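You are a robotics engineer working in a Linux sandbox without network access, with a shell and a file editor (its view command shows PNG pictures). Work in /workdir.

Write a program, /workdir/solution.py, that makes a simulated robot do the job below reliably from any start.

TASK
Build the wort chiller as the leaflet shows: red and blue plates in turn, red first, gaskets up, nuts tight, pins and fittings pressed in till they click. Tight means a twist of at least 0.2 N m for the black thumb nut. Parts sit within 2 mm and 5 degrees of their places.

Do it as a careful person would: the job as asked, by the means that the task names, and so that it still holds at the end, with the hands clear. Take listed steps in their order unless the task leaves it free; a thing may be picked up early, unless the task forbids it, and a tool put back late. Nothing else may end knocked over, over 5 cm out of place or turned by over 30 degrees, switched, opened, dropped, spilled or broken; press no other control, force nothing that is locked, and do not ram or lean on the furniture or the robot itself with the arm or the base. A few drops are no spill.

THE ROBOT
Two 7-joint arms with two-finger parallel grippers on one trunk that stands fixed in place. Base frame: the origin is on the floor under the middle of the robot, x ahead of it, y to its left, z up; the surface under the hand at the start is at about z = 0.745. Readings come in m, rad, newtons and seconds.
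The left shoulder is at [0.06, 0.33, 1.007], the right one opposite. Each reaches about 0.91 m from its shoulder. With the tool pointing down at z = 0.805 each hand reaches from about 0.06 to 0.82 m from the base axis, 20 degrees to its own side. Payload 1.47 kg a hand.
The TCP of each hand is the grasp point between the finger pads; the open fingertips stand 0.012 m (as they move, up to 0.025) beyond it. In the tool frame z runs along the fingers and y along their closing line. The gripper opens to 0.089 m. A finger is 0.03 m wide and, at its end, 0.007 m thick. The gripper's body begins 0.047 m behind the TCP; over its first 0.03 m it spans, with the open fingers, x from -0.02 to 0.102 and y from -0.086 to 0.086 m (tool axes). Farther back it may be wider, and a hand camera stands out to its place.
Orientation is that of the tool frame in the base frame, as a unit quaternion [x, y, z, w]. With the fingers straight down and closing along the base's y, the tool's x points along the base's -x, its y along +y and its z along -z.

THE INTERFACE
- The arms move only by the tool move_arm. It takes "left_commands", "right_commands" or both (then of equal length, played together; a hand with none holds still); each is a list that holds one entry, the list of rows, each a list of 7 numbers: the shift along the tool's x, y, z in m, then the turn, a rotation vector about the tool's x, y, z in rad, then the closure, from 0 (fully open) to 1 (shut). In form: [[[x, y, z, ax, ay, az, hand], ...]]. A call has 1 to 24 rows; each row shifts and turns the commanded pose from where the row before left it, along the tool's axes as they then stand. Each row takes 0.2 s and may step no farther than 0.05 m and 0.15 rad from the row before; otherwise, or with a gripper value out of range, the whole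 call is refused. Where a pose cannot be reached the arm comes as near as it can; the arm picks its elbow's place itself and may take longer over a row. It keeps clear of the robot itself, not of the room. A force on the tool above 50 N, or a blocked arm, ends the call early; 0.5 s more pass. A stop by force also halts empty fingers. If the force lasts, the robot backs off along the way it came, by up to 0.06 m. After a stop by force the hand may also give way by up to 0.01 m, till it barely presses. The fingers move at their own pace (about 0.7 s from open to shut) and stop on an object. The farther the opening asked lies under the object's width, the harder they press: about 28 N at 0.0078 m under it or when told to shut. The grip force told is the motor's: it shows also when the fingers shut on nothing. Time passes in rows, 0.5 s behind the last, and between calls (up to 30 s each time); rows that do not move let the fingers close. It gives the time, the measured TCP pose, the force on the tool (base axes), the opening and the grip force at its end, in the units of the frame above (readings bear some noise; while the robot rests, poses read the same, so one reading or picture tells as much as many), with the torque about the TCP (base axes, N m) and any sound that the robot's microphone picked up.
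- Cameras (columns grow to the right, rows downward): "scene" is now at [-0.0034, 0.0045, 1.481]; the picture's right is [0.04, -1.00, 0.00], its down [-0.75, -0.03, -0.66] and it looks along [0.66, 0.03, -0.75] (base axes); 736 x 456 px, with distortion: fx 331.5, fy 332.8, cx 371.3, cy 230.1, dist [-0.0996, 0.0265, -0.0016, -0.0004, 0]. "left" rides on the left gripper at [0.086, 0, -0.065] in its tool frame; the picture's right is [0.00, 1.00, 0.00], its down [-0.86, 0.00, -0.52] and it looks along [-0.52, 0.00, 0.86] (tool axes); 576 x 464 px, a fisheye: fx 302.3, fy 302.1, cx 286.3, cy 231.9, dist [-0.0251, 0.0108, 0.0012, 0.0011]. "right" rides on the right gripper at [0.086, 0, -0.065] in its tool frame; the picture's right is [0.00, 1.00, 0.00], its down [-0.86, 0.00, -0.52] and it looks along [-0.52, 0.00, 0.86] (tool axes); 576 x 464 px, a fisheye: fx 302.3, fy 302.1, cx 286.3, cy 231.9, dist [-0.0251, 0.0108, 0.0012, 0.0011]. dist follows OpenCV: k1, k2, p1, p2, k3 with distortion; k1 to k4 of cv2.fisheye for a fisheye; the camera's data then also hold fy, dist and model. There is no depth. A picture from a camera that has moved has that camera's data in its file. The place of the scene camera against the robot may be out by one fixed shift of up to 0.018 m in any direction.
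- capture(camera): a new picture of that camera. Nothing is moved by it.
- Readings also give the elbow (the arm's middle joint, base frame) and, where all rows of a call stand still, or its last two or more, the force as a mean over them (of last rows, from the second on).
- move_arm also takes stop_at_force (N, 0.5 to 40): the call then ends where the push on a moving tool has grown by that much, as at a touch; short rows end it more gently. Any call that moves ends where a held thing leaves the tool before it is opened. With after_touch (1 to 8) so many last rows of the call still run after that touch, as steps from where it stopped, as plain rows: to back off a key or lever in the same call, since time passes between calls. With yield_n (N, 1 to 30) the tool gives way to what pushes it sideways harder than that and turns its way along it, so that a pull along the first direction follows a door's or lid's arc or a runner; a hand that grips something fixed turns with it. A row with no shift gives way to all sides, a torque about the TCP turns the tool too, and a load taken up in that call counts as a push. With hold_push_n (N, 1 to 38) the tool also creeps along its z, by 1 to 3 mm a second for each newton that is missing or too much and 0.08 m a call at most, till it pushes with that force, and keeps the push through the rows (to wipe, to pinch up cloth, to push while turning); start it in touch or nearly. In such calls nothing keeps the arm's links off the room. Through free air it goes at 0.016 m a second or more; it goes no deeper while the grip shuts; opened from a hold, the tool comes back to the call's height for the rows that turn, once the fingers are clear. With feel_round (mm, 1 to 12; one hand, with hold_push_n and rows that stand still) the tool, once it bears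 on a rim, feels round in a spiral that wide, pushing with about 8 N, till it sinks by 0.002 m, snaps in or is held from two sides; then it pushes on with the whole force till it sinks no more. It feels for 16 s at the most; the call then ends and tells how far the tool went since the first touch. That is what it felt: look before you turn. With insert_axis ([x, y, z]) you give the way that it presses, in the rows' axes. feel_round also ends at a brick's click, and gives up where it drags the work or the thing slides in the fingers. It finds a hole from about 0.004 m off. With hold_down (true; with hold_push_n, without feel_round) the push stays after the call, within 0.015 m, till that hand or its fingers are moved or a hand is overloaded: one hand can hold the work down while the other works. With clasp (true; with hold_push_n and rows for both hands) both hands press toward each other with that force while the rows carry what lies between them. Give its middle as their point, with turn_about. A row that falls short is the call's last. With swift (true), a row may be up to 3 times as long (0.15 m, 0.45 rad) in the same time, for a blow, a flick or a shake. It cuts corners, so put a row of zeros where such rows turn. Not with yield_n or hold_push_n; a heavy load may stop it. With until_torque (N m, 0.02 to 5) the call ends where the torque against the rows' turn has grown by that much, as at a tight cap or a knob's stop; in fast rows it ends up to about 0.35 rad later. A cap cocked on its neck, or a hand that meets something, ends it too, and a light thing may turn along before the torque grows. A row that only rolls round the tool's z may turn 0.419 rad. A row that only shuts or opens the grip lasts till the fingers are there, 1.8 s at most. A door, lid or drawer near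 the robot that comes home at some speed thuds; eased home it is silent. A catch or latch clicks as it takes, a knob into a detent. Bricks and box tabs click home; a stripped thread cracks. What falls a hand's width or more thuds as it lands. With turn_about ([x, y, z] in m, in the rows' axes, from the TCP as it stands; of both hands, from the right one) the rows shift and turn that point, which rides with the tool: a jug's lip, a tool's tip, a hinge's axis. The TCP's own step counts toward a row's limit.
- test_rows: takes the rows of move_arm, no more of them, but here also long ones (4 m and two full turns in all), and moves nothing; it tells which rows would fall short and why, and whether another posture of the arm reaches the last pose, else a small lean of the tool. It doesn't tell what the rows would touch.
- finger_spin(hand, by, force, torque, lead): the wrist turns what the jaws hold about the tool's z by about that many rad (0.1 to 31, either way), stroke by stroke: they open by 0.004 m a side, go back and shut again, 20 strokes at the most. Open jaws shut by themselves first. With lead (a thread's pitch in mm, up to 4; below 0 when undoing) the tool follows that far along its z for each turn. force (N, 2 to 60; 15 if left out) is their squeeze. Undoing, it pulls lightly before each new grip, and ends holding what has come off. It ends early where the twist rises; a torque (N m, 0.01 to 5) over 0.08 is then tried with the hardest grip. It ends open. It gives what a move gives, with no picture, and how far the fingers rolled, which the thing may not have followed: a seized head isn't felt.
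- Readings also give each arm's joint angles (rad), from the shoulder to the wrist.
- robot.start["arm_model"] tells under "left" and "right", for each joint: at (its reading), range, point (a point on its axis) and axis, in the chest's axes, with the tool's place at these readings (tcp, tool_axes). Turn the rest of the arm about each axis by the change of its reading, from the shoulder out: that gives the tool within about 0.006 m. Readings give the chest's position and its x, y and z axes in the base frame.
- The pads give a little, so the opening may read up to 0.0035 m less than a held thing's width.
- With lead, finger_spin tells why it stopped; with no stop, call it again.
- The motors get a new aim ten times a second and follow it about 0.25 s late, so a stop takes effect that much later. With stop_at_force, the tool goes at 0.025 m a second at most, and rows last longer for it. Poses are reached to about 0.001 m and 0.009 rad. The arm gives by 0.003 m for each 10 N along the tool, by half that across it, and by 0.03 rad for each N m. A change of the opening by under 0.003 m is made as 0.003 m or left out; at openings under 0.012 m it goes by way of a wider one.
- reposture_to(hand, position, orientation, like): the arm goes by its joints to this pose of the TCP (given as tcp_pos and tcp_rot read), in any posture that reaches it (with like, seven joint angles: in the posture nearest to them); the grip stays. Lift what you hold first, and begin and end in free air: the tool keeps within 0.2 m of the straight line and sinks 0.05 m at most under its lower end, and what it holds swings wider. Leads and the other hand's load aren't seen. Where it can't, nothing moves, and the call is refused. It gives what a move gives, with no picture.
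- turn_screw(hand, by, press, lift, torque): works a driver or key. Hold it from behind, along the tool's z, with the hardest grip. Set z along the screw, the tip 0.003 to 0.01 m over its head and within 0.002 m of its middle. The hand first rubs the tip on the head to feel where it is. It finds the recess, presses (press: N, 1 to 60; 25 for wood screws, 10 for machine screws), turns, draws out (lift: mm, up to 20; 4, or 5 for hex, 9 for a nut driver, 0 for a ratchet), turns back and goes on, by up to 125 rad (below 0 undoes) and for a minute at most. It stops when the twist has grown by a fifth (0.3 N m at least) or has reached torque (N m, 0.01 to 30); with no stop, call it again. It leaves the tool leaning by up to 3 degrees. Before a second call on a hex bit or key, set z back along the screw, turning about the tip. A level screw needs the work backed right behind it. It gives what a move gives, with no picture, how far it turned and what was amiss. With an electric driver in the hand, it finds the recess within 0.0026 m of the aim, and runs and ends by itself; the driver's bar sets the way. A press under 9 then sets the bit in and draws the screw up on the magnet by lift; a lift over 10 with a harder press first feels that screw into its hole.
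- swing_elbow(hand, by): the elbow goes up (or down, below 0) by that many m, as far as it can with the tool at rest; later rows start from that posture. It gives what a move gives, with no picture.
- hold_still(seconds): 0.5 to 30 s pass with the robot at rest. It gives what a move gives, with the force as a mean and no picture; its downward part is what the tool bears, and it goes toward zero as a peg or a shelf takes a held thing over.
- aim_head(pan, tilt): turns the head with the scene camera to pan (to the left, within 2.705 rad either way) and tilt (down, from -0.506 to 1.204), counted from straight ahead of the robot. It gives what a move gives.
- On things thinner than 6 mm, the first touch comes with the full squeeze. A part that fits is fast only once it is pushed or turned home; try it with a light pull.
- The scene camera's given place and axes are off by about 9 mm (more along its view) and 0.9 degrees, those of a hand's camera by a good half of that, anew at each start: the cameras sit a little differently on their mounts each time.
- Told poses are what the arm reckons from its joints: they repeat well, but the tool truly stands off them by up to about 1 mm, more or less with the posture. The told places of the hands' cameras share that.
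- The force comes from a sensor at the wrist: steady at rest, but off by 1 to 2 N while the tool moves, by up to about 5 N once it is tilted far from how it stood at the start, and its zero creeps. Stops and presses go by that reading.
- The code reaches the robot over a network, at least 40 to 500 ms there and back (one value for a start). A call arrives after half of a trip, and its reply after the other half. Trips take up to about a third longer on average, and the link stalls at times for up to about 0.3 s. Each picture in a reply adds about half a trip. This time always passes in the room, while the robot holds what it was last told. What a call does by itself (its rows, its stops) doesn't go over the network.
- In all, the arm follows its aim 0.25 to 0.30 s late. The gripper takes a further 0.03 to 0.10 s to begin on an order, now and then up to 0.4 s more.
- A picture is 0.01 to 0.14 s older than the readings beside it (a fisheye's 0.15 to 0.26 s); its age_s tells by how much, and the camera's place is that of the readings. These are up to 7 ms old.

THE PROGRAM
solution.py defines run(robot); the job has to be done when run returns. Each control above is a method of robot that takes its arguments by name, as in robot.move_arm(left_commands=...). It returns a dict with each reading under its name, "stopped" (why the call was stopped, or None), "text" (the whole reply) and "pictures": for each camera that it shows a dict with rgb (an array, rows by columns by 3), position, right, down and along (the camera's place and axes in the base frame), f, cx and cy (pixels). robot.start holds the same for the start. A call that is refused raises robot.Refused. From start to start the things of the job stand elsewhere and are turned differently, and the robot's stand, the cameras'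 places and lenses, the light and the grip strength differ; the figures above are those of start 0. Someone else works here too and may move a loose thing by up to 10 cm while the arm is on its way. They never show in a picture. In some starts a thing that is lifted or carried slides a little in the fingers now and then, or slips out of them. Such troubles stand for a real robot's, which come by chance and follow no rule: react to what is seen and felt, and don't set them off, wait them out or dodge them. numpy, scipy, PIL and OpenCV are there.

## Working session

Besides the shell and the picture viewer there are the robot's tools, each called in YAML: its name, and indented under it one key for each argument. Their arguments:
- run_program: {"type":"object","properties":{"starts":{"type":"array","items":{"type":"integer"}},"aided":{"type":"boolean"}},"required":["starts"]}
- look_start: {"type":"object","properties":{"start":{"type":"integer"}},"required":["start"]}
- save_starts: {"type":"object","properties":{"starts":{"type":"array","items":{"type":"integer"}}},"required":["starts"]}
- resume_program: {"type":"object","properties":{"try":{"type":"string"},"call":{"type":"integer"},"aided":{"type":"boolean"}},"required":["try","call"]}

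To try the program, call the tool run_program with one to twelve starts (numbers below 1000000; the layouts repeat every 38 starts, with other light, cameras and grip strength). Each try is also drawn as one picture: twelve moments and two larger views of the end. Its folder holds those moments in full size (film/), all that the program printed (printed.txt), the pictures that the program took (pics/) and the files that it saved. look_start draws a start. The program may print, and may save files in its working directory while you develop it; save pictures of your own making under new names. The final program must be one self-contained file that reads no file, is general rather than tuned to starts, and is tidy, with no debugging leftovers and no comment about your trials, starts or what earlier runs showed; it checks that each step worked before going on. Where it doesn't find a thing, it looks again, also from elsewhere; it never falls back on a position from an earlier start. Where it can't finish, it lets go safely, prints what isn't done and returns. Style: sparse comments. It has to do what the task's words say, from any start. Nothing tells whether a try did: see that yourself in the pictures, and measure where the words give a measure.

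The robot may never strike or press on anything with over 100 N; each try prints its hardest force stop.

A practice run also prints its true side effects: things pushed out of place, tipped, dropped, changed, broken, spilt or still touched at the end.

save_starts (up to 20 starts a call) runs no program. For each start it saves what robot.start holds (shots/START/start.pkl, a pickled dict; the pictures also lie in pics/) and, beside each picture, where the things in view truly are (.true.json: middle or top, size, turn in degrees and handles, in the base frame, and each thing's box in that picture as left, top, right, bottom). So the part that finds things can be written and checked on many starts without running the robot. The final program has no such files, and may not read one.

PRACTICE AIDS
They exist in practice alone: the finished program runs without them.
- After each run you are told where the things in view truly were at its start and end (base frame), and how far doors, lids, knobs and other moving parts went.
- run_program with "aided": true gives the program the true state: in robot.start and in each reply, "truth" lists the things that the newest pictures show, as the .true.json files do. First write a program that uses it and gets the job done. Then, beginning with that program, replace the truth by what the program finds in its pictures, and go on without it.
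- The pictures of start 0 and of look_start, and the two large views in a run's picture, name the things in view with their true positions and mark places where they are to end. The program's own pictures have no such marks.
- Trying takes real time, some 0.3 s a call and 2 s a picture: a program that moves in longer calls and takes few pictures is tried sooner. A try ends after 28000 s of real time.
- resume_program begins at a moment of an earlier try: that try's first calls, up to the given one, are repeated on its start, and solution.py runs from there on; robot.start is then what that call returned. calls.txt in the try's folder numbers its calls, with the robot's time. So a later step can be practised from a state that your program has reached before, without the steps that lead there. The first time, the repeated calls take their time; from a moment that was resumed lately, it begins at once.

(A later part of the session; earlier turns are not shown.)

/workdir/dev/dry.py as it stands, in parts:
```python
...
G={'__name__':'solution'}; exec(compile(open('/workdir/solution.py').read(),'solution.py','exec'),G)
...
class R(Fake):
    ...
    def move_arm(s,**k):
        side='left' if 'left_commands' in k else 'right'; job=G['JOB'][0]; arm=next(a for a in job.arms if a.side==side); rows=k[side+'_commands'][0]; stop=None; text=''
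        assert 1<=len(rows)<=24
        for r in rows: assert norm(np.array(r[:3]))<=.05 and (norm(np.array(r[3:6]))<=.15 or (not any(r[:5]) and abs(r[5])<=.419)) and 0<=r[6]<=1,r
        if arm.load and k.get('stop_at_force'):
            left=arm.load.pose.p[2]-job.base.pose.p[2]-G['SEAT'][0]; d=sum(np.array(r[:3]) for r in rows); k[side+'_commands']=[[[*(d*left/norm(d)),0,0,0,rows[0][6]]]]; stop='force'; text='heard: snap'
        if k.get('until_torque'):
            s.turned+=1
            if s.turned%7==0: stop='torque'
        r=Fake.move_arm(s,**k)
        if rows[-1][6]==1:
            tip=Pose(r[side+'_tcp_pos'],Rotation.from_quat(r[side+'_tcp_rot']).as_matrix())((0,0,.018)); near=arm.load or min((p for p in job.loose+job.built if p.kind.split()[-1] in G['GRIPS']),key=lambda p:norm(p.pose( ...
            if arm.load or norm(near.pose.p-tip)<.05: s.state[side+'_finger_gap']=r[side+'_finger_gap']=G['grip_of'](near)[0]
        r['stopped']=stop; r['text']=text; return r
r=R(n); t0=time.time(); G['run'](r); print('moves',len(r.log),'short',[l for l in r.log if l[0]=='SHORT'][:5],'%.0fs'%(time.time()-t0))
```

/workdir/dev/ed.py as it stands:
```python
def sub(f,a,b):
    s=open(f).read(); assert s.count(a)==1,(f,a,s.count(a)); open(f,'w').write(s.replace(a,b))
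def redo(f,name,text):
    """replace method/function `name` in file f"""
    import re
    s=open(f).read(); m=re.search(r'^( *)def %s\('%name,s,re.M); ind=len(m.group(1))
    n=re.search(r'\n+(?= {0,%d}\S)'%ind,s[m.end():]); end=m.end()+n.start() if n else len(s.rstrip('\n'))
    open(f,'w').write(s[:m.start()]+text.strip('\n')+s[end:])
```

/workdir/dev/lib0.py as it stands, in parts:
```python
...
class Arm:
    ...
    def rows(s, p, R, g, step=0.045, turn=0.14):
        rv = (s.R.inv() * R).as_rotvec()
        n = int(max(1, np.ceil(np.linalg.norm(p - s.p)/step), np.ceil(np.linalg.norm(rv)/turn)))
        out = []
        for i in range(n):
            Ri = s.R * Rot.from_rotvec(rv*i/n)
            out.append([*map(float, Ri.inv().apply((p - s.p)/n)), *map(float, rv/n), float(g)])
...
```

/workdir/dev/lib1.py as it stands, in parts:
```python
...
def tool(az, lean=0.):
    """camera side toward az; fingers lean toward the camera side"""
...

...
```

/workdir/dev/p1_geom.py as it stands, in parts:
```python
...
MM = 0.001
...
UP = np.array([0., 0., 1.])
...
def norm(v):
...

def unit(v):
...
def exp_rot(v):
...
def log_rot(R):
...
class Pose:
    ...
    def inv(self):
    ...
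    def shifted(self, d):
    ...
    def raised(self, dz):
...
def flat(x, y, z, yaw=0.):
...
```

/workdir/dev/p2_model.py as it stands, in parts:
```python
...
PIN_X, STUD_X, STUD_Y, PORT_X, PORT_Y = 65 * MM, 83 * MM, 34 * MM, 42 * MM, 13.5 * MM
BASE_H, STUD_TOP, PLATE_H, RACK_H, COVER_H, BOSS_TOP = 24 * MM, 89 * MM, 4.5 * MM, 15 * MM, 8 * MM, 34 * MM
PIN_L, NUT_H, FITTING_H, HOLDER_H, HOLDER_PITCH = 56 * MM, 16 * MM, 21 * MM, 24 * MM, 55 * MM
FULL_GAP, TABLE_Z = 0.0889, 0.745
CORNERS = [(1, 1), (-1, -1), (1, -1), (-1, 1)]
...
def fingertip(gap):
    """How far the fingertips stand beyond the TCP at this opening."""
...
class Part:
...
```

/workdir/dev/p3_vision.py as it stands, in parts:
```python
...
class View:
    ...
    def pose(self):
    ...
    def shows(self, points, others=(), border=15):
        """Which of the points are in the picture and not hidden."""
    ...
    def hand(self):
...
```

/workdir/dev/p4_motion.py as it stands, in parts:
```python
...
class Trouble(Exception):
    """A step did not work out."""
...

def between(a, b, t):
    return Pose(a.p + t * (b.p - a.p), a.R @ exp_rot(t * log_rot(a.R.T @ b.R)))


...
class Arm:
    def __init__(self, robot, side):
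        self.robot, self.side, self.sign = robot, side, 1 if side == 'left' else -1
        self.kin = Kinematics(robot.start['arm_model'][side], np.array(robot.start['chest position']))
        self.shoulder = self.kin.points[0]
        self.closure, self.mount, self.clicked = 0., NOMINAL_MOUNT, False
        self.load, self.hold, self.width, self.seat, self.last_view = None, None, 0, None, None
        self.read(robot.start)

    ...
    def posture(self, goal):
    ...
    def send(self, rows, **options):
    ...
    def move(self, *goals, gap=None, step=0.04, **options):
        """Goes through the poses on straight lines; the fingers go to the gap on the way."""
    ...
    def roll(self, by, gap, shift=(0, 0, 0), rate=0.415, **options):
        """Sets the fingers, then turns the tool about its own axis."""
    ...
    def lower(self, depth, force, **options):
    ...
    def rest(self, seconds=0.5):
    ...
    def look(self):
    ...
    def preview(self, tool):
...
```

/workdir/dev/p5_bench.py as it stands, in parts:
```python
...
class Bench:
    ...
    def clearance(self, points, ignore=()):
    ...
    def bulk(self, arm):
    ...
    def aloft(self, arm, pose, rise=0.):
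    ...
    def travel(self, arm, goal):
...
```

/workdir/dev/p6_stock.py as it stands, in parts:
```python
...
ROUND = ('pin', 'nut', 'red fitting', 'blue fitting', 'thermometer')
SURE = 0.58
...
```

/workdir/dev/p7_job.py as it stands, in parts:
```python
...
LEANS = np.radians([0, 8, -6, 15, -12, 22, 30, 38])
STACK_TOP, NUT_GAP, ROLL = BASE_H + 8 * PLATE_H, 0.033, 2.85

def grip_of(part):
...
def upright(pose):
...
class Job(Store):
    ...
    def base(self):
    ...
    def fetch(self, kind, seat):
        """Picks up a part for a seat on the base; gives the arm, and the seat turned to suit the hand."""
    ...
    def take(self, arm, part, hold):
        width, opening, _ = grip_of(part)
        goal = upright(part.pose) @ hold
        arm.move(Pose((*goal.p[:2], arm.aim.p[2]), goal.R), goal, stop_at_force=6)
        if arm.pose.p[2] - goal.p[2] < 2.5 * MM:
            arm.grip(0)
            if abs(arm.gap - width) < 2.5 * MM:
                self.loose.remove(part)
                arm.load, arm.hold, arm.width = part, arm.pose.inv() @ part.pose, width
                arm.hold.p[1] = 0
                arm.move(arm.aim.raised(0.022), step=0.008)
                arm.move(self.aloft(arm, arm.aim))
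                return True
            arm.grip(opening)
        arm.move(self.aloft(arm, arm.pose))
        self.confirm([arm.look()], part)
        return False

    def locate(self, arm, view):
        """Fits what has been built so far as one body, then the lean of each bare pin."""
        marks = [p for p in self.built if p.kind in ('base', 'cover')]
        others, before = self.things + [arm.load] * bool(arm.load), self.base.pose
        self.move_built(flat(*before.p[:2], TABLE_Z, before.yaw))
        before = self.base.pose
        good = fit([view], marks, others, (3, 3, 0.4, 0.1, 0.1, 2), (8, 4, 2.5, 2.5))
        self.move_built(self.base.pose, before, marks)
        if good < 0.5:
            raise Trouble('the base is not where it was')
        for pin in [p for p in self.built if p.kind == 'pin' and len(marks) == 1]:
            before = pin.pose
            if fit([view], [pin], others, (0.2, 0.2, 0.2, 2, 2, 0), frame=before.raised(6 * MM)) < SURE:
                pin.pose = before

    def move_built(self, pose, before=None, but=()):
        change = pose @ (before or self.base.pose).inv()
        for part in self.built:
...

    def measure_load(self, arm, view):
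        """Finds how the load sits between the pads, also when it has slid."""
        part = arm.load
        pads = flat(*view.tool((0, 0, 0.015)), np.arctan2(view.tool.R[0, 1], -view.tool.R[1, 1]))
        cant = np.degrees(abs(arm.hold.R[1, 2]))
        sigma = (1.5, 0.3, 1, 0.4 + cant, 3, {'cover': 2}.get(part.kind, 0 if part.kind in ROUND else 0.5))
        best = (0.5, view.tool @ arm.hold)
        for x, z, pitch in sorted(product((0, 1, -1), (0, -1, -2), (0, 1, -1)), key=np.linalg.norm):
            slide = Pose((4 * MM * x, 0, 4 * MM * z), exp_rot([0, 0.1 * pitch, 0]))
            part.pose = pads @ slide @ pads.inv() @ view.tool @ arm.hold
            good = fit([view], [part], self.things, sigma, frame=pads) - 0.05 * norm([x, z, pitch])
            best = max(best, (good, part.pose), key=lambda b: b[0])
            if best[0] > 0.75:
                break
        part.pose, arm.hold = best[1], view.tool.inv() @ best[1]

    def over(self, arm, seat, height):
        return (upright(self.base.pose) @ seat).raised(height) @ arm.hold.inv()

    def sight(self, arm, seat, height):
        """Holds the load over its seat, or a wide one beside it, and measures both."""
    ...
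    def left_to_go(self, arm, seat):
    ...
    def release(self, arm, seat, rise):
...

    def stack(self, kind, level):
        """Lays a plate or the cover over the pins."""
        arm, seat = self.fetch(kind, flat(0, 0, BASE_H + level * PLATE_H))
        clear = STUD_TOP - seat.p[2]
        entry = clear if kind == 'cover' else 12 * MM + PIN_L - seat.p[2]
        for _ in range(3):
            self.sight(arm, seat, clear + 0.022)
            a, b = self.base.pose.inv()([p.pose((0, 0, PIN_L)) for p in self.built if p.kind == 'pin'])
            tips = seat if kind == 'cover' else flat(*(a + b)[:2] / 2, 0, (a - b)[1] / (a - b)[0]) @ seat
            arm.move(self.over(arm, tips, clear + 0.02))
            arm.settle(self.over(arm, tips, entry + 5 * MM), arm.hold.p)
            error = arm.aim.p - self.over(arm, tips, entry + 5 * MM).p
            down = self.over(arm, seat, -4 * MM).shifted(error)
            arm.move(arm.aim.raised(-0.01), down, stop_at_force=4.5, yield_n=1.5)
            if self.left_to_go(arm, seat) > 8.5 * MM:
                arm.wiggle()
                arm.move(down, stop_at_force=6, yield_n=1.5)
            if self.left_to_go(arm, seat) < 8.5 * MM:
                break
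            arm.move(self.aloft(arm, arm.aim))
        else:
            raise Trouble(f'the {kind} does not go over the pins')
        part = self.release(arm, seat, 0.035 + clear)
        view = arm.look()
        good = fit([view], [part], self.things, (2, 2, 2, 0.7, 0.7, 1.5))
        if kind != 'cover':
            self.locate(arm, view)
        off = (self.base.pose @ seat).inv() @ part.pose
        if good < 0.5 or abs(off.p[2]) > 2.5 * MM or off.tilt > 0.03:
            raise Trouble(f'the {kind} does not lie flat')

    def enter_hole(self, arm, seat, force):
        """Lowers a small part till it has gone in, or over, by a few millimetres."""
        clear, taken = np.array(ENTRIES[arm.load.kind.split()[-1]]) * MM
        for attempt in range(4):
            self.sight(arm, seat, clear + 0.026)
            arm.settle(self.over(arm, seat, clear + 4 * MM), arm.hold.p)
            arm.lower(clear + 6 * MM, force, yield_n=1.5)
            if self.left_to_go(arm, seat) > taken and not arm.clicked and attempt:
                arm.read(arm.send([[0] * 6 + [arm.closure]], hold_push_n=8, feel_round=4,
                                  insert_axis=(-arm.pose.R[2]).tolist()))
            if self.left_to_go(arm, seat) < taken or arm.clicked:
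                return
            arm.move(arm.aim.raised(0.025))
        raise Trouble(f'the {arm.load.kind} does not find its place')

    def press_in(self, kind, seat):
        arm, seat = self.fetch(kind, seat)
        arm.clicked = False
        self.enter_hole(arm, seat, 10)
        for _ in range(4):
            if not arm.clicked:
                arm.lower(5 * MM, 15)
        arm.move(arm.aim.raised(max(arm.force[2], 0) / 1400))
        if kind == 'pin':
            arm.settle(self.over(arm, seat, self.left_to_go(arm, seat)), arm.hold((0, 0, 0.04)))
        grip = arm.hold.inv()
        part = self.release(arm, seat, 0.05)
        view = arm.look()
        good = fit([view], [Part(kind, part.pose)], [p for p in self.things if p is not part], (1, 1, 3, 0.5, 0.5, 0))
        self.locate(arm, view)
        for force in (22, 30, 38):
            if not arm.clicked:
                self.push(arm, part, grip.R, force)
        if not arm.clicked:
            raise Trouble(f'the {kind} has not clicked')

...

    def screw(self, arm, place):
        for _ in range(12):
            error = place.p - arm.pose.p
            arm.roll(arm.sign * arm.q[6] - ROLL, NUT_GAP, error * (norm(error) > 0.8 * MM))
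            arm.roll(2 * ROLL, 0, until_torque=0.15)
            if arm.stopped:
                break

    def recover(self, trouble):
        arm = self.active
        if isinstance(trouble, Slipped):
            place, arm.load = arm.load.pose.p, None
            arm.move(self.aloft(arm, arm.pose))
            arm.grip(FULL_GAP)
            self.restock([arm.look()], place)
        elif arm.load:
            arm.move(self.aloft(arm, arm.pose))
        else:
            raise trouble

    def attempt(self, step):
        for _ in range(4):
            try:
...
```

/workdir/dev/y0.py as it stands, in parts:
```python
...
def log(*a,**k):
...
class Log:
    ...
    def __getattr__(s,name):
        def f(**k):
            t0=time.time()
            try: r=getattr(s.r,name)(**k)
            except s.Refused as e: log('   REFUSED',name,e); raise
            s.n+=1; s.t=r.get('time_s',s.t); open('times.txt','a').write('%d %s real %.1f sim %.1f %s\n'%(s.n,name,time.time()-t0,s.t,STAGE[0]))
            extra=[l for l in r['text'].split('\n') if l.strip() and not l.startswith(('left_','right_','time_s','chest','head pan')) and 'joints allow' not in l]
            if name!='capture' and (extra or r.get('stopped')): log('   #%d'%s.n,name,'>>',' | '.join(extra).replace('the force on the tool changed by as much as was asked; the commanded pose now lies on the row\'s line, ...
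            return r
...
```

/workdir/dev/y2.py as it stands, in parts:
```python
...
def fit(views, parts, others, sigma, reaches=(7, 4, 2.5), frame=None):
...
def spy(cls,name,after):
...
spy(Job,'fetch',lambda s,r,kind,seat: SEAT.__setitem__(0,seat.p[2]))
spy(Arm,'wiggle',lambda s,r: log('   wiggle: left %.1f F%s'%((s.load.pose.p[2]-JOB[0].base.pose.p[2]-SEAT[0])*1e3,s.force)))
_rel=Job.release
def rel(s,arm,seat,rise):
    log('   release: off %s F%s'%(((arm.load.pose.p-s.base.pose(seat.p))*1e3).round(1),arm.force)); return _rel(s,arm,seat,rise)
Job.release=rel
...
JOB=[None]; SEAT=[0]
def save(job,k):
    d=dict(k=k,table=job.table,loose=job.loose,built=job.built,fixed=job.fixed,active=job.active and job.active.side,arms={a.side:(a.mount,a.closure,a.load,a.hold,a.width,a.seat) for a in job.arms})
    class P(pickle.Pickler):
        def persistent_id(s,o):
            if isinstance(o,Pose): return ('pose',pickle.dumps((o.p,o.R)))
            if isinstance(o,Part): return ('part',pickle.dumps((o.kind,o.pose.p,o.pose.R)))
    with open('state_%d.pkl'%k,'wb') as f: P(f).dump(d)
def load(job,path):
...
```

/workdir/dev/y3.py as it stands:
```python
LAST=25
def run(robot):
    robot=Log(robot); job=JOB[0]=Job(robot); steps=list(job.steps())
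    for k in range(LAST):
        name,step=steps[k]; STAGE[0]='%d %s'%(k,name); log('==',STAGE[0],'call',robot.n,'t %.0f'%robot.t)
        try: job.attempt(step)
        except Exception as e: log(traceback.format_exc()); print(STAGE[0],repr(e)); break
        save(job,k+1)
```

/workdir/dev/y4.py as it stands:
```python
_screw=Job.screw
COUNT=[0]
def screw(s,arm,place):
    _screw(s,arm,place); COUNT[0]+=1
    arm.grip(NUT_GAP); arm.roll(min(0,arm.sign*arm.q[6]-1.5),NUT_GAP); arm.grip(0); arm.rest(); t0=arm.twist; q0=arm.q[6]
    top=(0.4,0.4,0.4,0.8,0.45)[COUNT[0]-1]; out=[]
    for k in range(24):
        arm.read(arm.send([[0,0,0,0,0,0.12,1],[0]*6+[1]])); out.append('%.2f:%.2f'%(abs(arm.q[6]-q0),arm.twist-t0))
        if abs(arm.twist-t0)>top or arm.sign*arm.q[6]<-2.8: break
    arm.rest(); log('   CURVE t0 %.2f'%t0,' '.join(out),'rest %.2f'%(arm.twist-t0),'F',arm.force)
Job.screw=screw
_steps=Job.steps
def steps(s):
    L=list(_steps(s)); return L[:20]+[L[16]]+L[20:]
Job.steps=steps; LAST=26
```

View /workdir/pics/m.png

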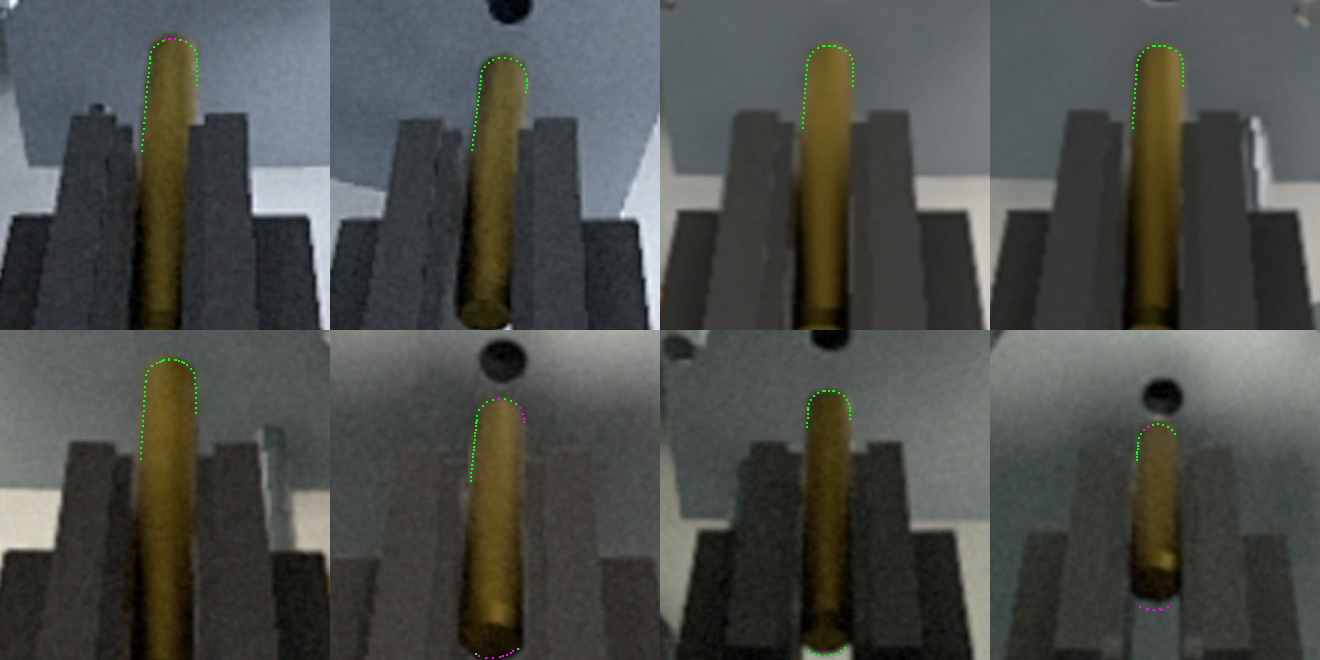

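```bash
cd /workdir/dev
python - <<'EOF'
from ed import *
f='p4_motion.py'
redo(f,'wiggle','''
    def press(self, limit, depth):
        """Pushes down step by step till it clicks; the steps lean against the arm's sideways give."""
        floor, inward = self.pose.p[2] - depth, unit((self.shoulder - self.pose.p) * [1, 1, 0])
        self.rest()
        zero = self.force * [1, 1, 0]
        for _ in range(14):
            if self.clicked or self.stopped or self.force[2] > limit or self.pose.p[2] < floor:
                break
            sideways = np.clip(0.2 * (self.force * [1, 1, 0] - zero), -1, 1) + inward * (self.force[2] > 2)
            goal = self.aim.shifted((sideways - 3.5 * UP) * MM)
            self.move(goal, goal, goal)
        self.move(between(self.aim, self.pose, 0.9))
''')
redo(f,'settle','''
    def settle(self, goal, point=(0, 0, 0), span=0.):
        """Goes to the goal and takes out the sideways error of a point on the tool, and of ends a span from it."""
        self.move(goal)
        for _ in range(3):
            self.rest()
            error = (goal(point) - self.pose(point)) * [1, 1, 0]
            turn = log_rot(goal.R @ self.pose.R.T)[2] * (span > 0)
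            if max(norm(error), abs(turn) * span) < 0.4 * MM:
                break
            self.move(Pose(self.aim.p + 0.75 * error, exp_rot(0.75 * turn * UP) @ self.aim.R))
''')
sub(f,"self.load, self.hold, self.width, self.seat, self.last_view = None, None, 0, None, None",
      "self.load, self.hold, self.first_hold, self.origin, self.seat = None, None, None, None, None\n        self.width, self.last_view = 0, None")
f='p7_job.py'
sub(f,"STACK_TOP, NUT_GAP, ROLL = BASE_H + 8 * PLATE_H, 0.033, 2.85",
"""STACK_TOP, PIN_TOP, NUT_GAP, ROLL, TWIST = BASE_H + 8 * PLATE_H, 68 * MM, 0.033, 2.85, 0.33
# where else to try a plate that rests on a pin: along, across (mm) and turned (rad)
NUDGES = [(0, 0, 0), (0, 0, 0), (1.2, 0, 0), (-1.2, 0, 0), (0, 0, 0.016), (0, 0, -0.016), (0, 1.2, 0), (0, -1.2, 0)]""")
sub(f,"""                arm.hold.p[1] = 0
""","""                arm.hold.p[1] = 0
                arm.first_hold, arm.origin = arm.hold, part.pose
""")
redo(f,'locate','''
    def locate(self, arm, view):
        """Fits what has been built so far as one body, then the lean of each bare pin."""
        marks = [p for p in self.built if p.kind in ('base', 'cover')]
        others, before = self.things + [arm.load] * bool(arm.load), self.base.pose
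        self.move_built(flat(*before.p[:2], TABLE_Z, before.yaw))
        before = self.base.pose
        good = fit([view], marks, others, (3, 3, 0.4, 0.1, 0.1, 2), (8, 4, 2.5, 2.5))
        self.move_built(self.base.pose, before, marks)
        if good < 0.5:
            self.move_built(before)
            raise Trouble('the base is not where it was')
        for pin in [p for p in self.built if p.kind == 'pin' and len(marks) == 1]:
            before = pin.pose
            if fit([view], [pin], others, (0.2, 0.2, 0.2, 2, 2, 0), frame=before.raised(6 * MM)) < SURE:
                pin.pose = before
''')
redo(f,'measure_load','''
    def measure_load(self, arm, view):
        """Finds how the load sits between the pads, also when it has slid."""
        part = arm.load
        pads = flat(*view.tool((0, 0, 0.015)), np.arctan2(view.tool.R[0, 1], -view.tool.R[1, 1]))
        cant = np.degrees(abs(arm.hold.R[1, 2]))
        sigma = (1.5, 0.3, 1, 0.4 + cant, 3, {'cover': 2}.get(part.kind, 0 if part.kind in ROUND else 0.5))
        best = (0.5, view.tool @ arm.hold)
        for x, z, pitch in sorted(product((0, 1, -1), (0, -1, -2), (0, 1, -1)), key=np.linalg.norm):
            slide = Pose((4 * MM * x, 0, 4 * MM * z), exp_rot([0, 0.1 * pitch, 0]))
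            part.pose = pads @ slide @ pads.inv() @ view.tool @ arm.hold
            good = fit([view], [part], self.things, sigma, frame=pads)
            best = max(best, (good - 0.05 * norm([x, z, pitch]), part.pose), key=lambda b: b[0])
            if best[0] > 0.75 or good == 0 and not (x or z or pitch):
                break
        part.pose, arm.hold = best[1], view.tool.inv() @ best[1]
        slide = arm.first_hold.inv() @ arm.hold
        if slide.tilt > 0.12 or norm(slide.p) > 9 * MM or 'plate' in part.kind and slide.p[2] < -2.2 * MM:
            raise Loose(f'the {part.kind} has slid in the hand')
''')
redo(f,'sight','''
    def viewpoint(self, arm, seat, height):
        """Where to hold the load, over its seat or a wide one somewhat off it, so that the base shows."""
        goal = self.over(arm, seat, height)
        if arm.load.kind in ROUND:
            return goal
        marks = self.base.pose([(x * i, y * j, z) for i, j in CORNERS for x, y, z in (
            (STUD_X, STUD_Y, STUD_TOP), (0.1, 0.05, 0.025), (PIN_X - 4 * MM, 0, PIN_TOP + MM), (PIN_X, 0, PIN_TOP + MM))])
        ahead = self.base.pose.R[:, np.abs(goal.R[:, 0] @ self.base.pose.R[:, :2]).argmax()]
        options = [goal.shifted(ahead * d * MM * k) for d in ((45, 60) if arm.load.kind == 'cover' else (24, 36, 48))
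                   for k in (1, -1)]
        options = [g for g in options if arm.posture(g) is not None and self.clearance(g(self.bulk(arm))) > 2.5 * MM]
        return max(options, default=goal, key=lambda g: arm.preview(g).shows(
            marks, [Part(arm.load.kind, g @ arm.hold)]).sum() - 30 * norm(g.p - goal.p))

    def sight(self, arm):
        view = arm.look()
        self.measure_load(arm, view)
        self.locate(arm, view)

    def put_back(self, arm):
        """Sets the load down where it came from."""
        part, goal = arm.load, upright(arm.origin) @ arm.hold.inv()
        self.travel(arm, self.aloft(arm, goal))
        arm.move(goal.raised(0.015), goal.raised(-MM), stop_at_force=4)
        arm.load, part.pose = None, arm.origin
        self.loose.append(part)
        arm.grip(grip_of(part)[1])
        arm.move(self.aloft(arm, arm.pose))
''')
redo(f,'stack','''
    def stack(self, kind, level):
        """Lays a plate or the cover over the pins."""
        arm, seat = self.fetch(kind, flat(0, 0, BASE_H + level * PLATE_H))
        clear = STUD_TOP - seat.p[2]
        entry, enough = (clear, 4 * MM) if kind == 'cover' else (PIN_TOP - seat.p[2], 7 * MM)
        self.travel(arm, self.viewpoint(arm, seat, clear + 0.022))
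        self.sight(arm)
        for x, y, turn in NUDGES:
            near = self.viewpoint(arm, seat, entry + 7 * MM)
            if not arm.move(Pose((*near.p[:2], arm.aim.p[2]), near.R), near, stop_at_force=5):
                raise Trouble(f'the {kind} met something over the base')
            self.sight(arm)
            a, b = self.base.pose.inv()([p.pose((0, 0, PIN_L)) for p in self.built if p.kind == 'pin'])
            tips = Pose() if kind == 'cover' else flat(*(a + b)[:2] / 2, 0, (a - b)[1] / (a - b)[0])
            aim = flat(x * MM, y * MM, 0, turn) @ tips @ seat
            arm.move(self.over(arm, aim, entry + 7 * MM))
            arm.settle(self.over(arm, aim, entry + 3 * MM), arm.hold.p, PIN_X)
            error = arm.aim @ self.over(arm, aim, entry + 3 * MM).inv()
            if arm.lower(8 * MM, 3, step=1.5 * MM):
                arm.move(error @ self.over(arm, aim if kind == 'cover' else seat, -4 * MM), stop_at_force=4.5)
            if self.left_to_go(arm, seat) < enough:
                break
            if not arm.move(arm.aim.raised(entry + 7 * MM - self.left_to_go(arm, seat)), stop_at_force=6):
                break
        else:
            raise Trouble(f'the {kind} does not go over the pins')
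        part = self.release(arm, seat, 0.035 + clear)
        view = arm.look()
        good = fit([view], [part], self.things, (2, 2, 2, 0.7, 0.7, 1.5))
        if kind != 'cover':
            self.locate(arm, view)
        off = (self.base.pose @ seat).inv() @ part.pose
        if good < 0.5 or abs(off.p[2]) > 2.5 * MM or off.tilt > 0.03:
            raise Trouble(f'the {kind} does not lie flat')
''')
sub(f,"            self.sight(arm, seat, clear + 0.026)\n","            self.travel(arm, self.viewpoint(arm, seat, clear + 0.026))\n            self.sight(arm)\n")
redo(f,'press_in','''
    def press_in(self, kind, seat):
        arm, seat = self.fetch(kind, seat)
        arm.clicked = False
        self.enter_hole(arm, seat, 5)
        arm.press(15, self.left_to_go(arm, seat) + 1.5 * MM)
        if kind == 'pin' and arm.clicked:
            arm.settle(self.over(arm, seat, self.left_to_go(arm, seat)), arm.hold((0, 0, 0.04)))
        grip = arm.hold.inv()
        part = self.release(arm, seat, 0.05)
        view = arm.look()
        good = fit([view], [Part(kind, part.pose)], [p for p in self.things if p is not part], (1, 1, 3, 0.5, 0.5, 0))
        self.locate(arm, view)
        for _ in range(2):
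            if not arm.clicked:
                self.push(arm, part, grip.R)
        if not arm.clicked:
            raise Trouble(f'the {kind} has not clicked')
''')
redo(f,'push','''
    def push(self, arm, part, R):
        """Presses on a part's top with the shut fingers."""
        top = max(s.centre[2] + s.half[2] for s in part.shape)
        lean = np.arccos(min(-R[2, 2], 1))
        touch = upright(part.pose) @ Pose(UP * (top + 5 * MM * np.sin(lean)) - R[:, 2] * fingertip(0), R)
        arm.grip(0)
        arm.move(touch.raised(0.018))
        arm.lower(0.02, 4)
        arm.press(38, arm.pose.p[2] - touch.p[2] + 3 * MM)
        arm.move(touch.raised(0.03))
''')
redo(f,'screw','''
    def screw(self, arm, place):
        """Runs a nut down by strokes of the wrist; where it gets stiff, wrings it on in small steps."""
        for _ in range(14):
            error = place.p - arm.pose.p
            arm.roll(arm.sign * arm.q[6] - ROLL, NUT_GAP, error * (norm(error) > 0.8 * MM))
            arm.roll(2 * ROLL, 0, until_torque=0.2)
            if arm.stopped and self.wring(arm):
                return
        raise Trouble('a nut does not get tight')

    def wring(self, arm):
        arm.roll(min(arm.sign * arm.q[6] - 0.3, -0.01), NUT_GAP)
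        arm.rest()
        zero = arm.twist
        arm.grip(0)
        for _ in range(14):
            arm.read(arm.send([[0, 0, 0, 0, 0, 0.15, 1]] + [[0] * 6 + [1]] * 2))
            if arm.twist - zero > TWIST:
                return True
        return False
''')
sub(f,"""        elif arm.load:
            arm.move(self.aloft(arm, arm.pose))
""","""        elif arm.load:
            arm.move(self.aloft(arm, arm.pose))
            if isinstance(trouble, Loose):
                self.put_back(arm)
""")
sub('p4_motion.py','''def between(''','''class Loose(Trouble):
    """A part no longer sits well in the hand."""


def between(''')
s=open('y2.py').read()
s=s.replace("""spy(Arm,'wiggle',lambda s,r: log('   wiggle: left %.1f F%s'%((s.load.pose.p[2]-JOB[0].base.pose.p[2]-SEAT[0])*1e3,s.force)))
""","""def traced(cls,name,show):
    old=getattr(cls,name)
    def f(s,*a,**k):
        arm=s if isinstance(s,Arm) else a[0]; out=[]; rd=arm.read
        def read(*x,**y):
            r=rd(*x,**y); out.append(show(arm,*a)); return r
        arm.read=read
        try: return old(s,*a,**k)
        finally: del arm.read; log('   %s:'%name,' '.join(out))
    setattr(cls,name,f)
traced(Arm,'press',lambda a,*x: '%.1f(%.0f,%.0f,%.1f)%s'%((a.pose.p[2]-.745)*1e3,*a.force,'*'*a.clicked))
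traced(Arm,'settle',lambda a,g,p=(0,0,0),*x: '(%.1f,%.1f,%.0f)'%(*((g(p)-a.pose(p))*1e3)[:2],1e3*log_rot(g.R@a.pose.R.T)[2]))
traced(Job,'wring',lambda a,*x: '%.2f:%.2f'%(a.q[6],a.twist))
""").replace("a.load,a.hold,a.width,a.seat)","a.load,a.hold,a.width,a.seat)")
s=s.replace("log('   release: off %s F%s'%(((arm.load.pose.p-s.base.pose(seat.p))*1e3).round(1),arm.force))","log('   release: off %s F%s'%(((arm.load.pose.p-s.base.pose(seat.p))*1e3).round(1),arm.force))")
open('y2.py','w').write(s)
s=open('y0.py').read()
s=s.replace("and 'joints allow' not in l]","and 'joints allow' not in l and not l.startswith('stops so far')]")
open('y0.py','w').write(s)
open('y4.py','w').write('''_screw=Job.screw
COUNT=[0]
def screw(s,arm,place):
    global TWIST
    COUNT[0]+=1; TWIST=0.6 if COUNT[0]==4 else 0.33
    if COUNT[0]==4:
        for _ in range(14):
            error=place.p-arm.pose.p
            arm.roll(arm.sign*arm.q[6]-ROLL,NUT_GAP,error*(norm(error)>0.8*MM)); arm.roll(2*ROLL,0,until_torque=0.2)
            if arm.stopped: s.wring(arm); return
    elif COUNT[0]==5: s.wring(arm)
    else: _screw(s,arm,place)
Job.screw=screw
_steps=Job.steps
def steps(s):
    L=list(_steps(s)); return L[:20]+[L[16]]+L[20:]
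Job.steps=steps; LAST=26
''')
EOF
grep -n "twist\|moment" p4_motion.py; grep -n "'turn'" -A3 ../runs/012_start0/printed.txt | head; grep -n "^turn\|^creep" ../runs/012_start0/printed.txt | cut -c1-170 | head -20; ./build.sh y0.py y2.py y3.py y4.py && python dry.py 9 && tail -5 /tmp/dry/log.txt
```

```text
73:        self.twist = get('moment')[2]
52:turn t 464.1 [0.621  0.0799 0.862 ] q7 -2.691 F [ 0.1 -0.1 -0.4] M [0.01, 0.01, 0.0] gap 0.0
56:turn t 472.2 [0.6215 0.0792 0.8618] q7 -2.88 F [ 0.1  0.1 -0.2] M [-0.03, 0.01, 0.0] gap 0.0
59:turn t 480.4 [0.6212 0.0793 0.8606] q7 -2.904 F [ 0.3  0.1 -0.1] M [-0.01, 0.03, -0.01] gap 0.0
62:turn t 488.7 [0.6218 0.0795 0.8605] q7 -2.899 F [ 0.  -0.1  0.1] M [0.0, -0.02, 0.0] gap 0.0
65:turn t 496.7 [0.6211 0.0793 0.8593] q7 -2.896 F [ 0.3  0.1 -0.1] M [-0.02, 0.03, -0.01] gap 0.0
68:turn t 505.0 [0.6218 0.0803 0.8584] q7 -2.906 F [0.3 1.5 2.2] M [0.06, 0.0, -0.02] gap 0.0
71:turn t 513.4 [0.6211 0.0792 0.8581] q7 -2.901 F [-1.2  0.3  2.6] M [0.0, 0.08, 0.0] gap 0.0
74:turn t 521.8 [0.6214 0.0797 0.855 ] q7 -2.889 F [ 0.4  1.  -0.1] M [-0.01, 0.02, 0.01] gap 0.024
76:creep t 522.6 [0.6214 0.0797 0.855 ] q7 -2.978 F [ 0.   0.2 -0.2] M [-0.01, 0.01, 0.01] gap 0.024
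77:creep t 523.5 [0.6214 0.0797 0.855 ] q7 -3.072 F [ 0.1  0.1 -0.1] M [0.01, 0.03, 0.0] gap 0.024
78:creep t 524.3 [0.6214 0.0796 0.8551] q7 -3.056 F [ 0.5 -0.8 -0.2] M [0.1, -0.04, 0.0] gap 0.024
79:creep t 525.1 [0.6213 0.0797 0.8551] q7 -3.054 F [-0.4 -0.8 -0.2] M [0.09, -0.04, 0.02] gap 0.024
80:creep t 525.9 [0.6213 0.0796 0.8554] q7 -3.061 F [-0.4 -0.7  0. ] M [0.04, -0.06, 0.01] gap 0.024
82:creep t 526.9 [0.6161 0.0729 0.8574] q7 -3.061 F [-1.6 -1.4  1.5] M [0.04, -0.02, 0.01] gap 0.0
1514 /workdir/solution.py
3 plate 1 Trouble('the red plate met something over the base')
3 plate 1 Trouble('the red plate met something over the base')
3 plate 1 Trouble('the red plate met something over the base')
3 plate 1 Trouble('the red plate met something over the base')
3 plate 1 Trouble('the red plate met something over the base')
moves 60 short [] 2s
    ~~~~^^
  File "solution.py", line 1230, in stack
    raise Trouble(f'the {kind} met something over the base')
solution.Trouble: the red plate met something over the base
```

```bash
cd /workdir/dev; python - <<'EOF'
from ed import *
sub('dry.py',"""left=arm.load.pose.p[2]-job.base.pose.p[2]-G['SEAT'][0]; d=sum(np.array(r[:3]) for r in rows); k[side+'_commands']=[[[*(d*left/norm(d)),0,0,0,rows[0][6]]]]; stop='force'; text='heard: snap'""",
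"""left=arm.load.pose.p[2]-job.base.pose.p[2]-G['SEAT'][0]; d=sum(np.array(r[:3]) for r in rows)
            if -(arm.pose.R@d)[2]>left>-.001 and norm((arm.load.pose.p-job.base.pose.p)[:2])<.1: k[side+'_commands']=[[[*(d*left/norm(d)),0,0,0,rows[0][6]]]]; stop='force'; text='heard: snap'""")
sub('dry.py',"r['stopped']=stop;","r[side+'_moment']=[0,0,.7*(len(rows)==3 and rows[0][5]==.15)]; r['stopped']=stop;")
EOF
for n in 9 11 18; do python dry.py $n; done; grep -c . /tmp/dry/log.txt
```

```text
moves 403 short [] 10s
moves 394 short [] 9s
moves 403 short [] 13s
396
```

run_program:
  starts: [114,123,132,143]

```text
start 114: the program ran to its end; ended at 1008 s after 684 calls; force stops 0; side effects: pc nut3 is still touched; picture: runs/018_start114/film.png
truly, at the start (base frame, m): chiller base middle [0.676, 0.007, 0.789], turned -75.0 degrees; red chiller plate middle [0.774, 0.213, 0.762], turned 5.0 degrees; blue chiller plate middle [0.597, -0.16, 0.762], turned 1.0 degrees; red chiller plate middle [0.76, 0.383, 0.762], turned 5.0 degrees; blue chiller plate middle [0.767, 0.298, 0.762], turned 5.0 degrees; red chiller plate middle [0.6, -0.33, 0.762], turned 1.0 degrees; blue chiller plate middle [0.602, -0.415, 0.762], turned 1.0 degrees; red chiller plate middle [0.598, -0.245, 0.762], turned 1.0 degrees; blue chiller plate middle [0.754, 0.467, 0.762], turned 5.0 degrees; chiller cover plate middle [0.783, -0.25, 0.762], turned -96.0 degrees; brass guide pin middle [0.625, 0.329, 0.779], turned -88.0 degrees; brass guide pin middle [0.627, 0.274, 0.779], turned -88.0 degrees; black thumb nut middle [0.562, 0.339, 0.753], turned -92.0 degrees; black thumb nut middle [0.563, 0.263, 0.753], turned -113.0 degrees; black thumb nut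 middle [0.538, 0.097, 0.753], turned -91.0 degrees; black thumb nut middle [0.582, 0.149, 0.753], turned -84.0 degrees
truly, at the end (base frame, m): chiller base middle [0.675, 0.006, 0.789], turned -76.0 degrees; red chiller plate middle [0.676, 0.005, 0.771], turned -76.0 degrees; blue chiller plate middle [0.676, 0.006, 0.776], turned -76.0 degrees; chiller cover plate middle [0.675, 0.006, 0.821], turned -76.0 degrees; brass guide pin middle [0.66, 0.069, 0.785], turned -91.0 degrees; brass guide pin middle [0.691, -0.058, 0.786], turned -91.0 degrees; black thumb nut middle [0.688, 0.095, 0.827], turned -93.0 degrees; black thumb nut middle [0.663, -0.083, 0.827], turned -113.0 degrees; black thumb nut middle [0.622, 0.078, 0.82], turned 90.0 degrees; black thumb nut middle [0.728, -0.066, 0.821], turned -51.0 degrees; blue chiller connector middle [0.562, 0.394, 0.762], turned -71.0 degrees; red chiller connector middle [0.618, 0.418, 0.762], turned -80.0 degrees; wort thermometer middle [0.629, 0.219, 0.767], turned -87.0 degrees; leaflet middle [0.979, 0.01, 0.878], turned -90.0 degrees; plate rest middle [0.599, -0.287, 0.752], turned -89.0 degrees; pin holder middle [0.627, 0.274, 0.757], turned -87.0 degrees
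17 tightening a nut Trouble('a nut does not get tight')
17 tightening a nut Trouble('a nut does not get tight')

start 123: the program ran to its end; ended at 977 s after 633 calls; force stops 0; side effects: pc nut0 is still touched; picture: runs/018_start123/film.png
truly, at the start (base frame, m): chiller base middle [0.661, 0.012, 0.789], turned -86.0 degrees; red chiller plate middle [0.766, 0.17, 0.762], turned 1.0 degrees; blue chiller plate middle [0.623, -0.195, 0.762], turned -4.0 degrees; red chiller plate middle [0.764, 0.34, 0.762], turned 1.0 degrees; blue chiller plate middle [0.765, 0.255, 0.762], turned 1.0 degrees; red chiller plate middle [0.61, -0.364, 0.762], turned -4.0 degrees; blue chiller plate middle [0.604, -0.449, 0.762], turned -4.0 degrees; red chiller plate middle [0.617, -0.279, 0.762], turned -4.0 degrees; blue chiller plate middle [0.763, 0.425, 0.762], turned 1.0 degrees; chiller cover plate middle [0.79, -0.261, 0.762], turned -97.0 degrees; brass guide pin middle [0.621, 0.331, 0.779], turned -83.0 degrees; brass guide pin middle [0.628, 0.276, 0.779], turned -83.0 degrees; black thumb nut middle [0.56, 0.341, 0.753], turned -95.0 degrees; black thumb nut middle [0.546, 0.26, 0.753], turned -89.0 degrees; black thumb nut middle [0.64, 0.163, 0.753], turned -90.0 degrees; black thumb nut middle [0.55, 0.079, 0.753], turned -120.0 degrees
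truly, at the end (base frame, m): chiller base middle [0.655, 0.011, 0.789], turned -84.0 degrees; red chiller plate middle [0.655, 0.01, 0.771], turned -84.0 degrees; blue chiller plate middle [0.655, 0.01, 0.775], turned -84.0 degrees; chiller cover plate middle [0.655, 0.011, 0.821], turned -84.0 degrees; brass guide pin middle [0.648, 0.075, 0.785], turned -84.0 degrees; brass guide pin middle [0.662, -0.054, 0.785], turned -84.0 degrees; black thumb nut middle [0.68, 0.097, 0.821], turned -136.0 degrees; black thumb nut middle [0.697, -0.068, 0.821], turned -85.0 degrees; black thumb nut middle [0.63, -0.075, 0.827], turned -84.0 degrees; black thumb nut middle [0.612, 0.09, 0.82], turned 78.0 degrees; red chiller connector middle [0.644, 0.496, 0.762], turned -77.0 degrees; blue chiller connector middle [0.549, 0.391, 0.762], turned -87.0 degrees; blue chiller connector middle [0.546, 0.442, 0.762], turned -116.0 degrees; red chiller connector middle [0.654, 0.424, 0.762], turned -75.0 degrees; wort thermometer middle [0.635, 0.221, 0.767], turned -83.0 degrees; pin holder middle [0.628, 0.276, 0.757], turned -83.0 degrees
18 tightening a nut Trouble('a nut does not get tight')
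18 tightening a nut Trouble('a nut does not get tight')

start 132: the program ran to its end; ended at 263 s after 182 calls; force stops 0; side effects: none; picture: runs/018_start132/film.png
truly, at the start (base frame, m): chiller base middle [0.663, 0.0, 0.789], turned -53.0 degrees; red chiller plate middle [0.768, 0.195, 0.762], turned 0.0 degrees; blue chiller plate middle [0.617, -0.195, 0.762], turned 0.0 degrees; red chiller plate middle [0.768, 0.365, 0.762], turned 0.0 degrees; blue chiller plate middle [0.768, 0.28, 0.762], turned 0.0 degrees; red chiller plate middle [0.617, -0.365, 0.762], turned 0.0 degrees; blue chiller plate middle [0.616, -0.45, 0.762], turned 0.0 degrees; red chiller plate middle [0.617, -0.28, 0.762], turned 0.0 degrees; blue chiller plate middle [0.768, 0.45, 0.762], turned 0.0 degrees; chiller cover plate middle [0.793, -0.277, 0.762], turned -93.0 degrees; brass guide pin middle [0.643, 0.269, 0.779], turned -97.0 degrees; brass guide pin middle [0.636, 0.215, 0.779], turned -97.0 degrees; black thumb nut middle [0.57, 0.346, 0.753], turned -84.0 degrees; black thumb nut middle [0.546, 0.303, 0.753], turned -90.0 degrees; black thumb nut middle [0.565, 0.214, 0.753], turned -97.0 degrees; black thumb nut middle [0.572, 0.168, 0.753], turned -83.0 degrees
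truly, at the end (base frame, m): chiller base middle [0.663, 0.0, 0.789], turned -53.0 degrees; red chiller plate middle [0.768, 0.195, 0.762], turned 0.0 degrees; blue chiller plate middle [0.617, -0.195, 0.762], turned 0.0 degrees; red chiller plate middle [0.768, 0.365, 0.762], turned 0.0 degrees; blue chiller plate middle [0.768, 0.28, 0.762], turned 0.0 degrees; red chiller plate middle [0.617, -0.365, 0.762], turned 0.0 degrees; blue chiller plate middle [0.616, -0.45, 0.762], turned 0.0 degrees; red chiller plate middle [0.617, -0.28, 0.762], turned 0.0 degrees; blue chiller plate middle [0.768, 0.45, 0.762], turned 0.0 degrees; chiller cover plate middle [0.793, -0.277, 0.762], turned -93.0 degrees; brass guide pin middle [0.624, 0.052, 0.786], turned -98.0 degrees; brass guide pin middle [0.697, -0.05, 0.794], turned -98.0 degrees; black thumb nut middle [0.57, 0.346, 0.753], turned -84.0 degrees; black thumb nut middle [0.546, 0.303, 0.753], turned -90.0 degrees; black thumb nut middle [0.565, 0.214, 0.753], turned -97.0 degrees; black thumb nut middle [0.572, 0.168, 0.753], turned -83.0 degrees
2 a guide pin Slipped('the pin slipped out of the hand')
2 a guide pin Trouble('not found: pin')

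start 143: the program ran to its end; ended at 1101 s after 792 calls; force stops 0; side effects: pc nut0 is still touched; picture: runs/018_start143/film.png
truly, at the start (base frame, m): chiller base middle [0.591, 0.002, 0.789], turned -89.0 degrees; red chiller plate middle [0.763, 0.125, 0.762], turned -5.0 degrees; blue chiller plate middle [0.592, -0.16, 0.762], turned -1.0 degrees; red chiller plate middle [0.777, 0.295, 0.762], turned -5.0 degrees; blue chiller plate middle [0.77, 0.21, 0.762], turned -5.0 degrees; red chiller plate middle [0.587, -0.33, 0.762], turned -1.0 degrees; blue chiller plate middle [0.585, -0.415, 0.762], turned -1.0 degrees; red chiller plate middle [0.589, -0.245, 0.762], turned -1.0 degrees; blue chiller plate middle [0.784, 0.379, 0.762], turned -5.0 degrees; chiller cover plate middle [0.78, -0.199, 0.762], turned -112.0 degrees; brass guide pin middle [0.631, 0.303, 0.779], turned -86.0 degrees; brass guide pin middle [0.635, 0.248, 0.779], turned -86.0 degrees; black thumb nut middle [0.564, 0.321, 0.753], turned -74.0 degrees; black thumb nut middle [0.544, 0.266, 0.753], turned -86.0 degrees; black thumb nut middle [0.575, 0.202, 0.753], turned -97.0 degrees; black thumb nut middle [0.576, 0.16, 0.753], turned -87.0 degrees
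truly, at the end (base frame, m): chiller base middle [0.591, 0.002, 0.789], turned -89.0 degrees; blue chiller plate middle [0.591, 0.002, 0.802], turned -89.0 degrees; red chiller plate middle [0.591, 0.002, 0.771], turned -89.0 degrees; chiller cover plate middle [0.591, 0.002, 0.821], turned -90.0 degrees; brass guide pin middle [0.59, 0.067, 0.785], turned -89.0 degrees; brass guide pin middle [0.592, -0.063, 0.785], turned -89.0 degrees; black thumb nut middle [0.626, -0.081, 0.821], turned -46.0 degrees; black thumb nut middle [0.556, 0.084, 0.82], turned 130.0 degrees; black thumb nut middle [0.624, 0.085, 0.827], turned -69.0 degrees; black thumb nut middle [0.558, -0.082, 0.827], turned -90.0 degrees; blue chiller connector middle [0.627, 0.353, 0.762], turned -109.0 degrees; blue chiller connector middle [0.545, 0.45, 0.762], turned -127.0 degrees; red chiller connector middle [0.681, 0.374, 0.762], turned -92.0 degrees; wort thermometer middle [0.638, 0.193, 0.767], turned -86.0 degrees; plate rest middle [0.588, -0.287, 0.752], turned -91.0 degrees; pin holder middle [0.635, 0.248, 0.757], turned -86.0 degrees
17 tightening a nut Trouble('a nut does not get tight')
17 tightening a nut Trouble('a nut does not get tight')
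```

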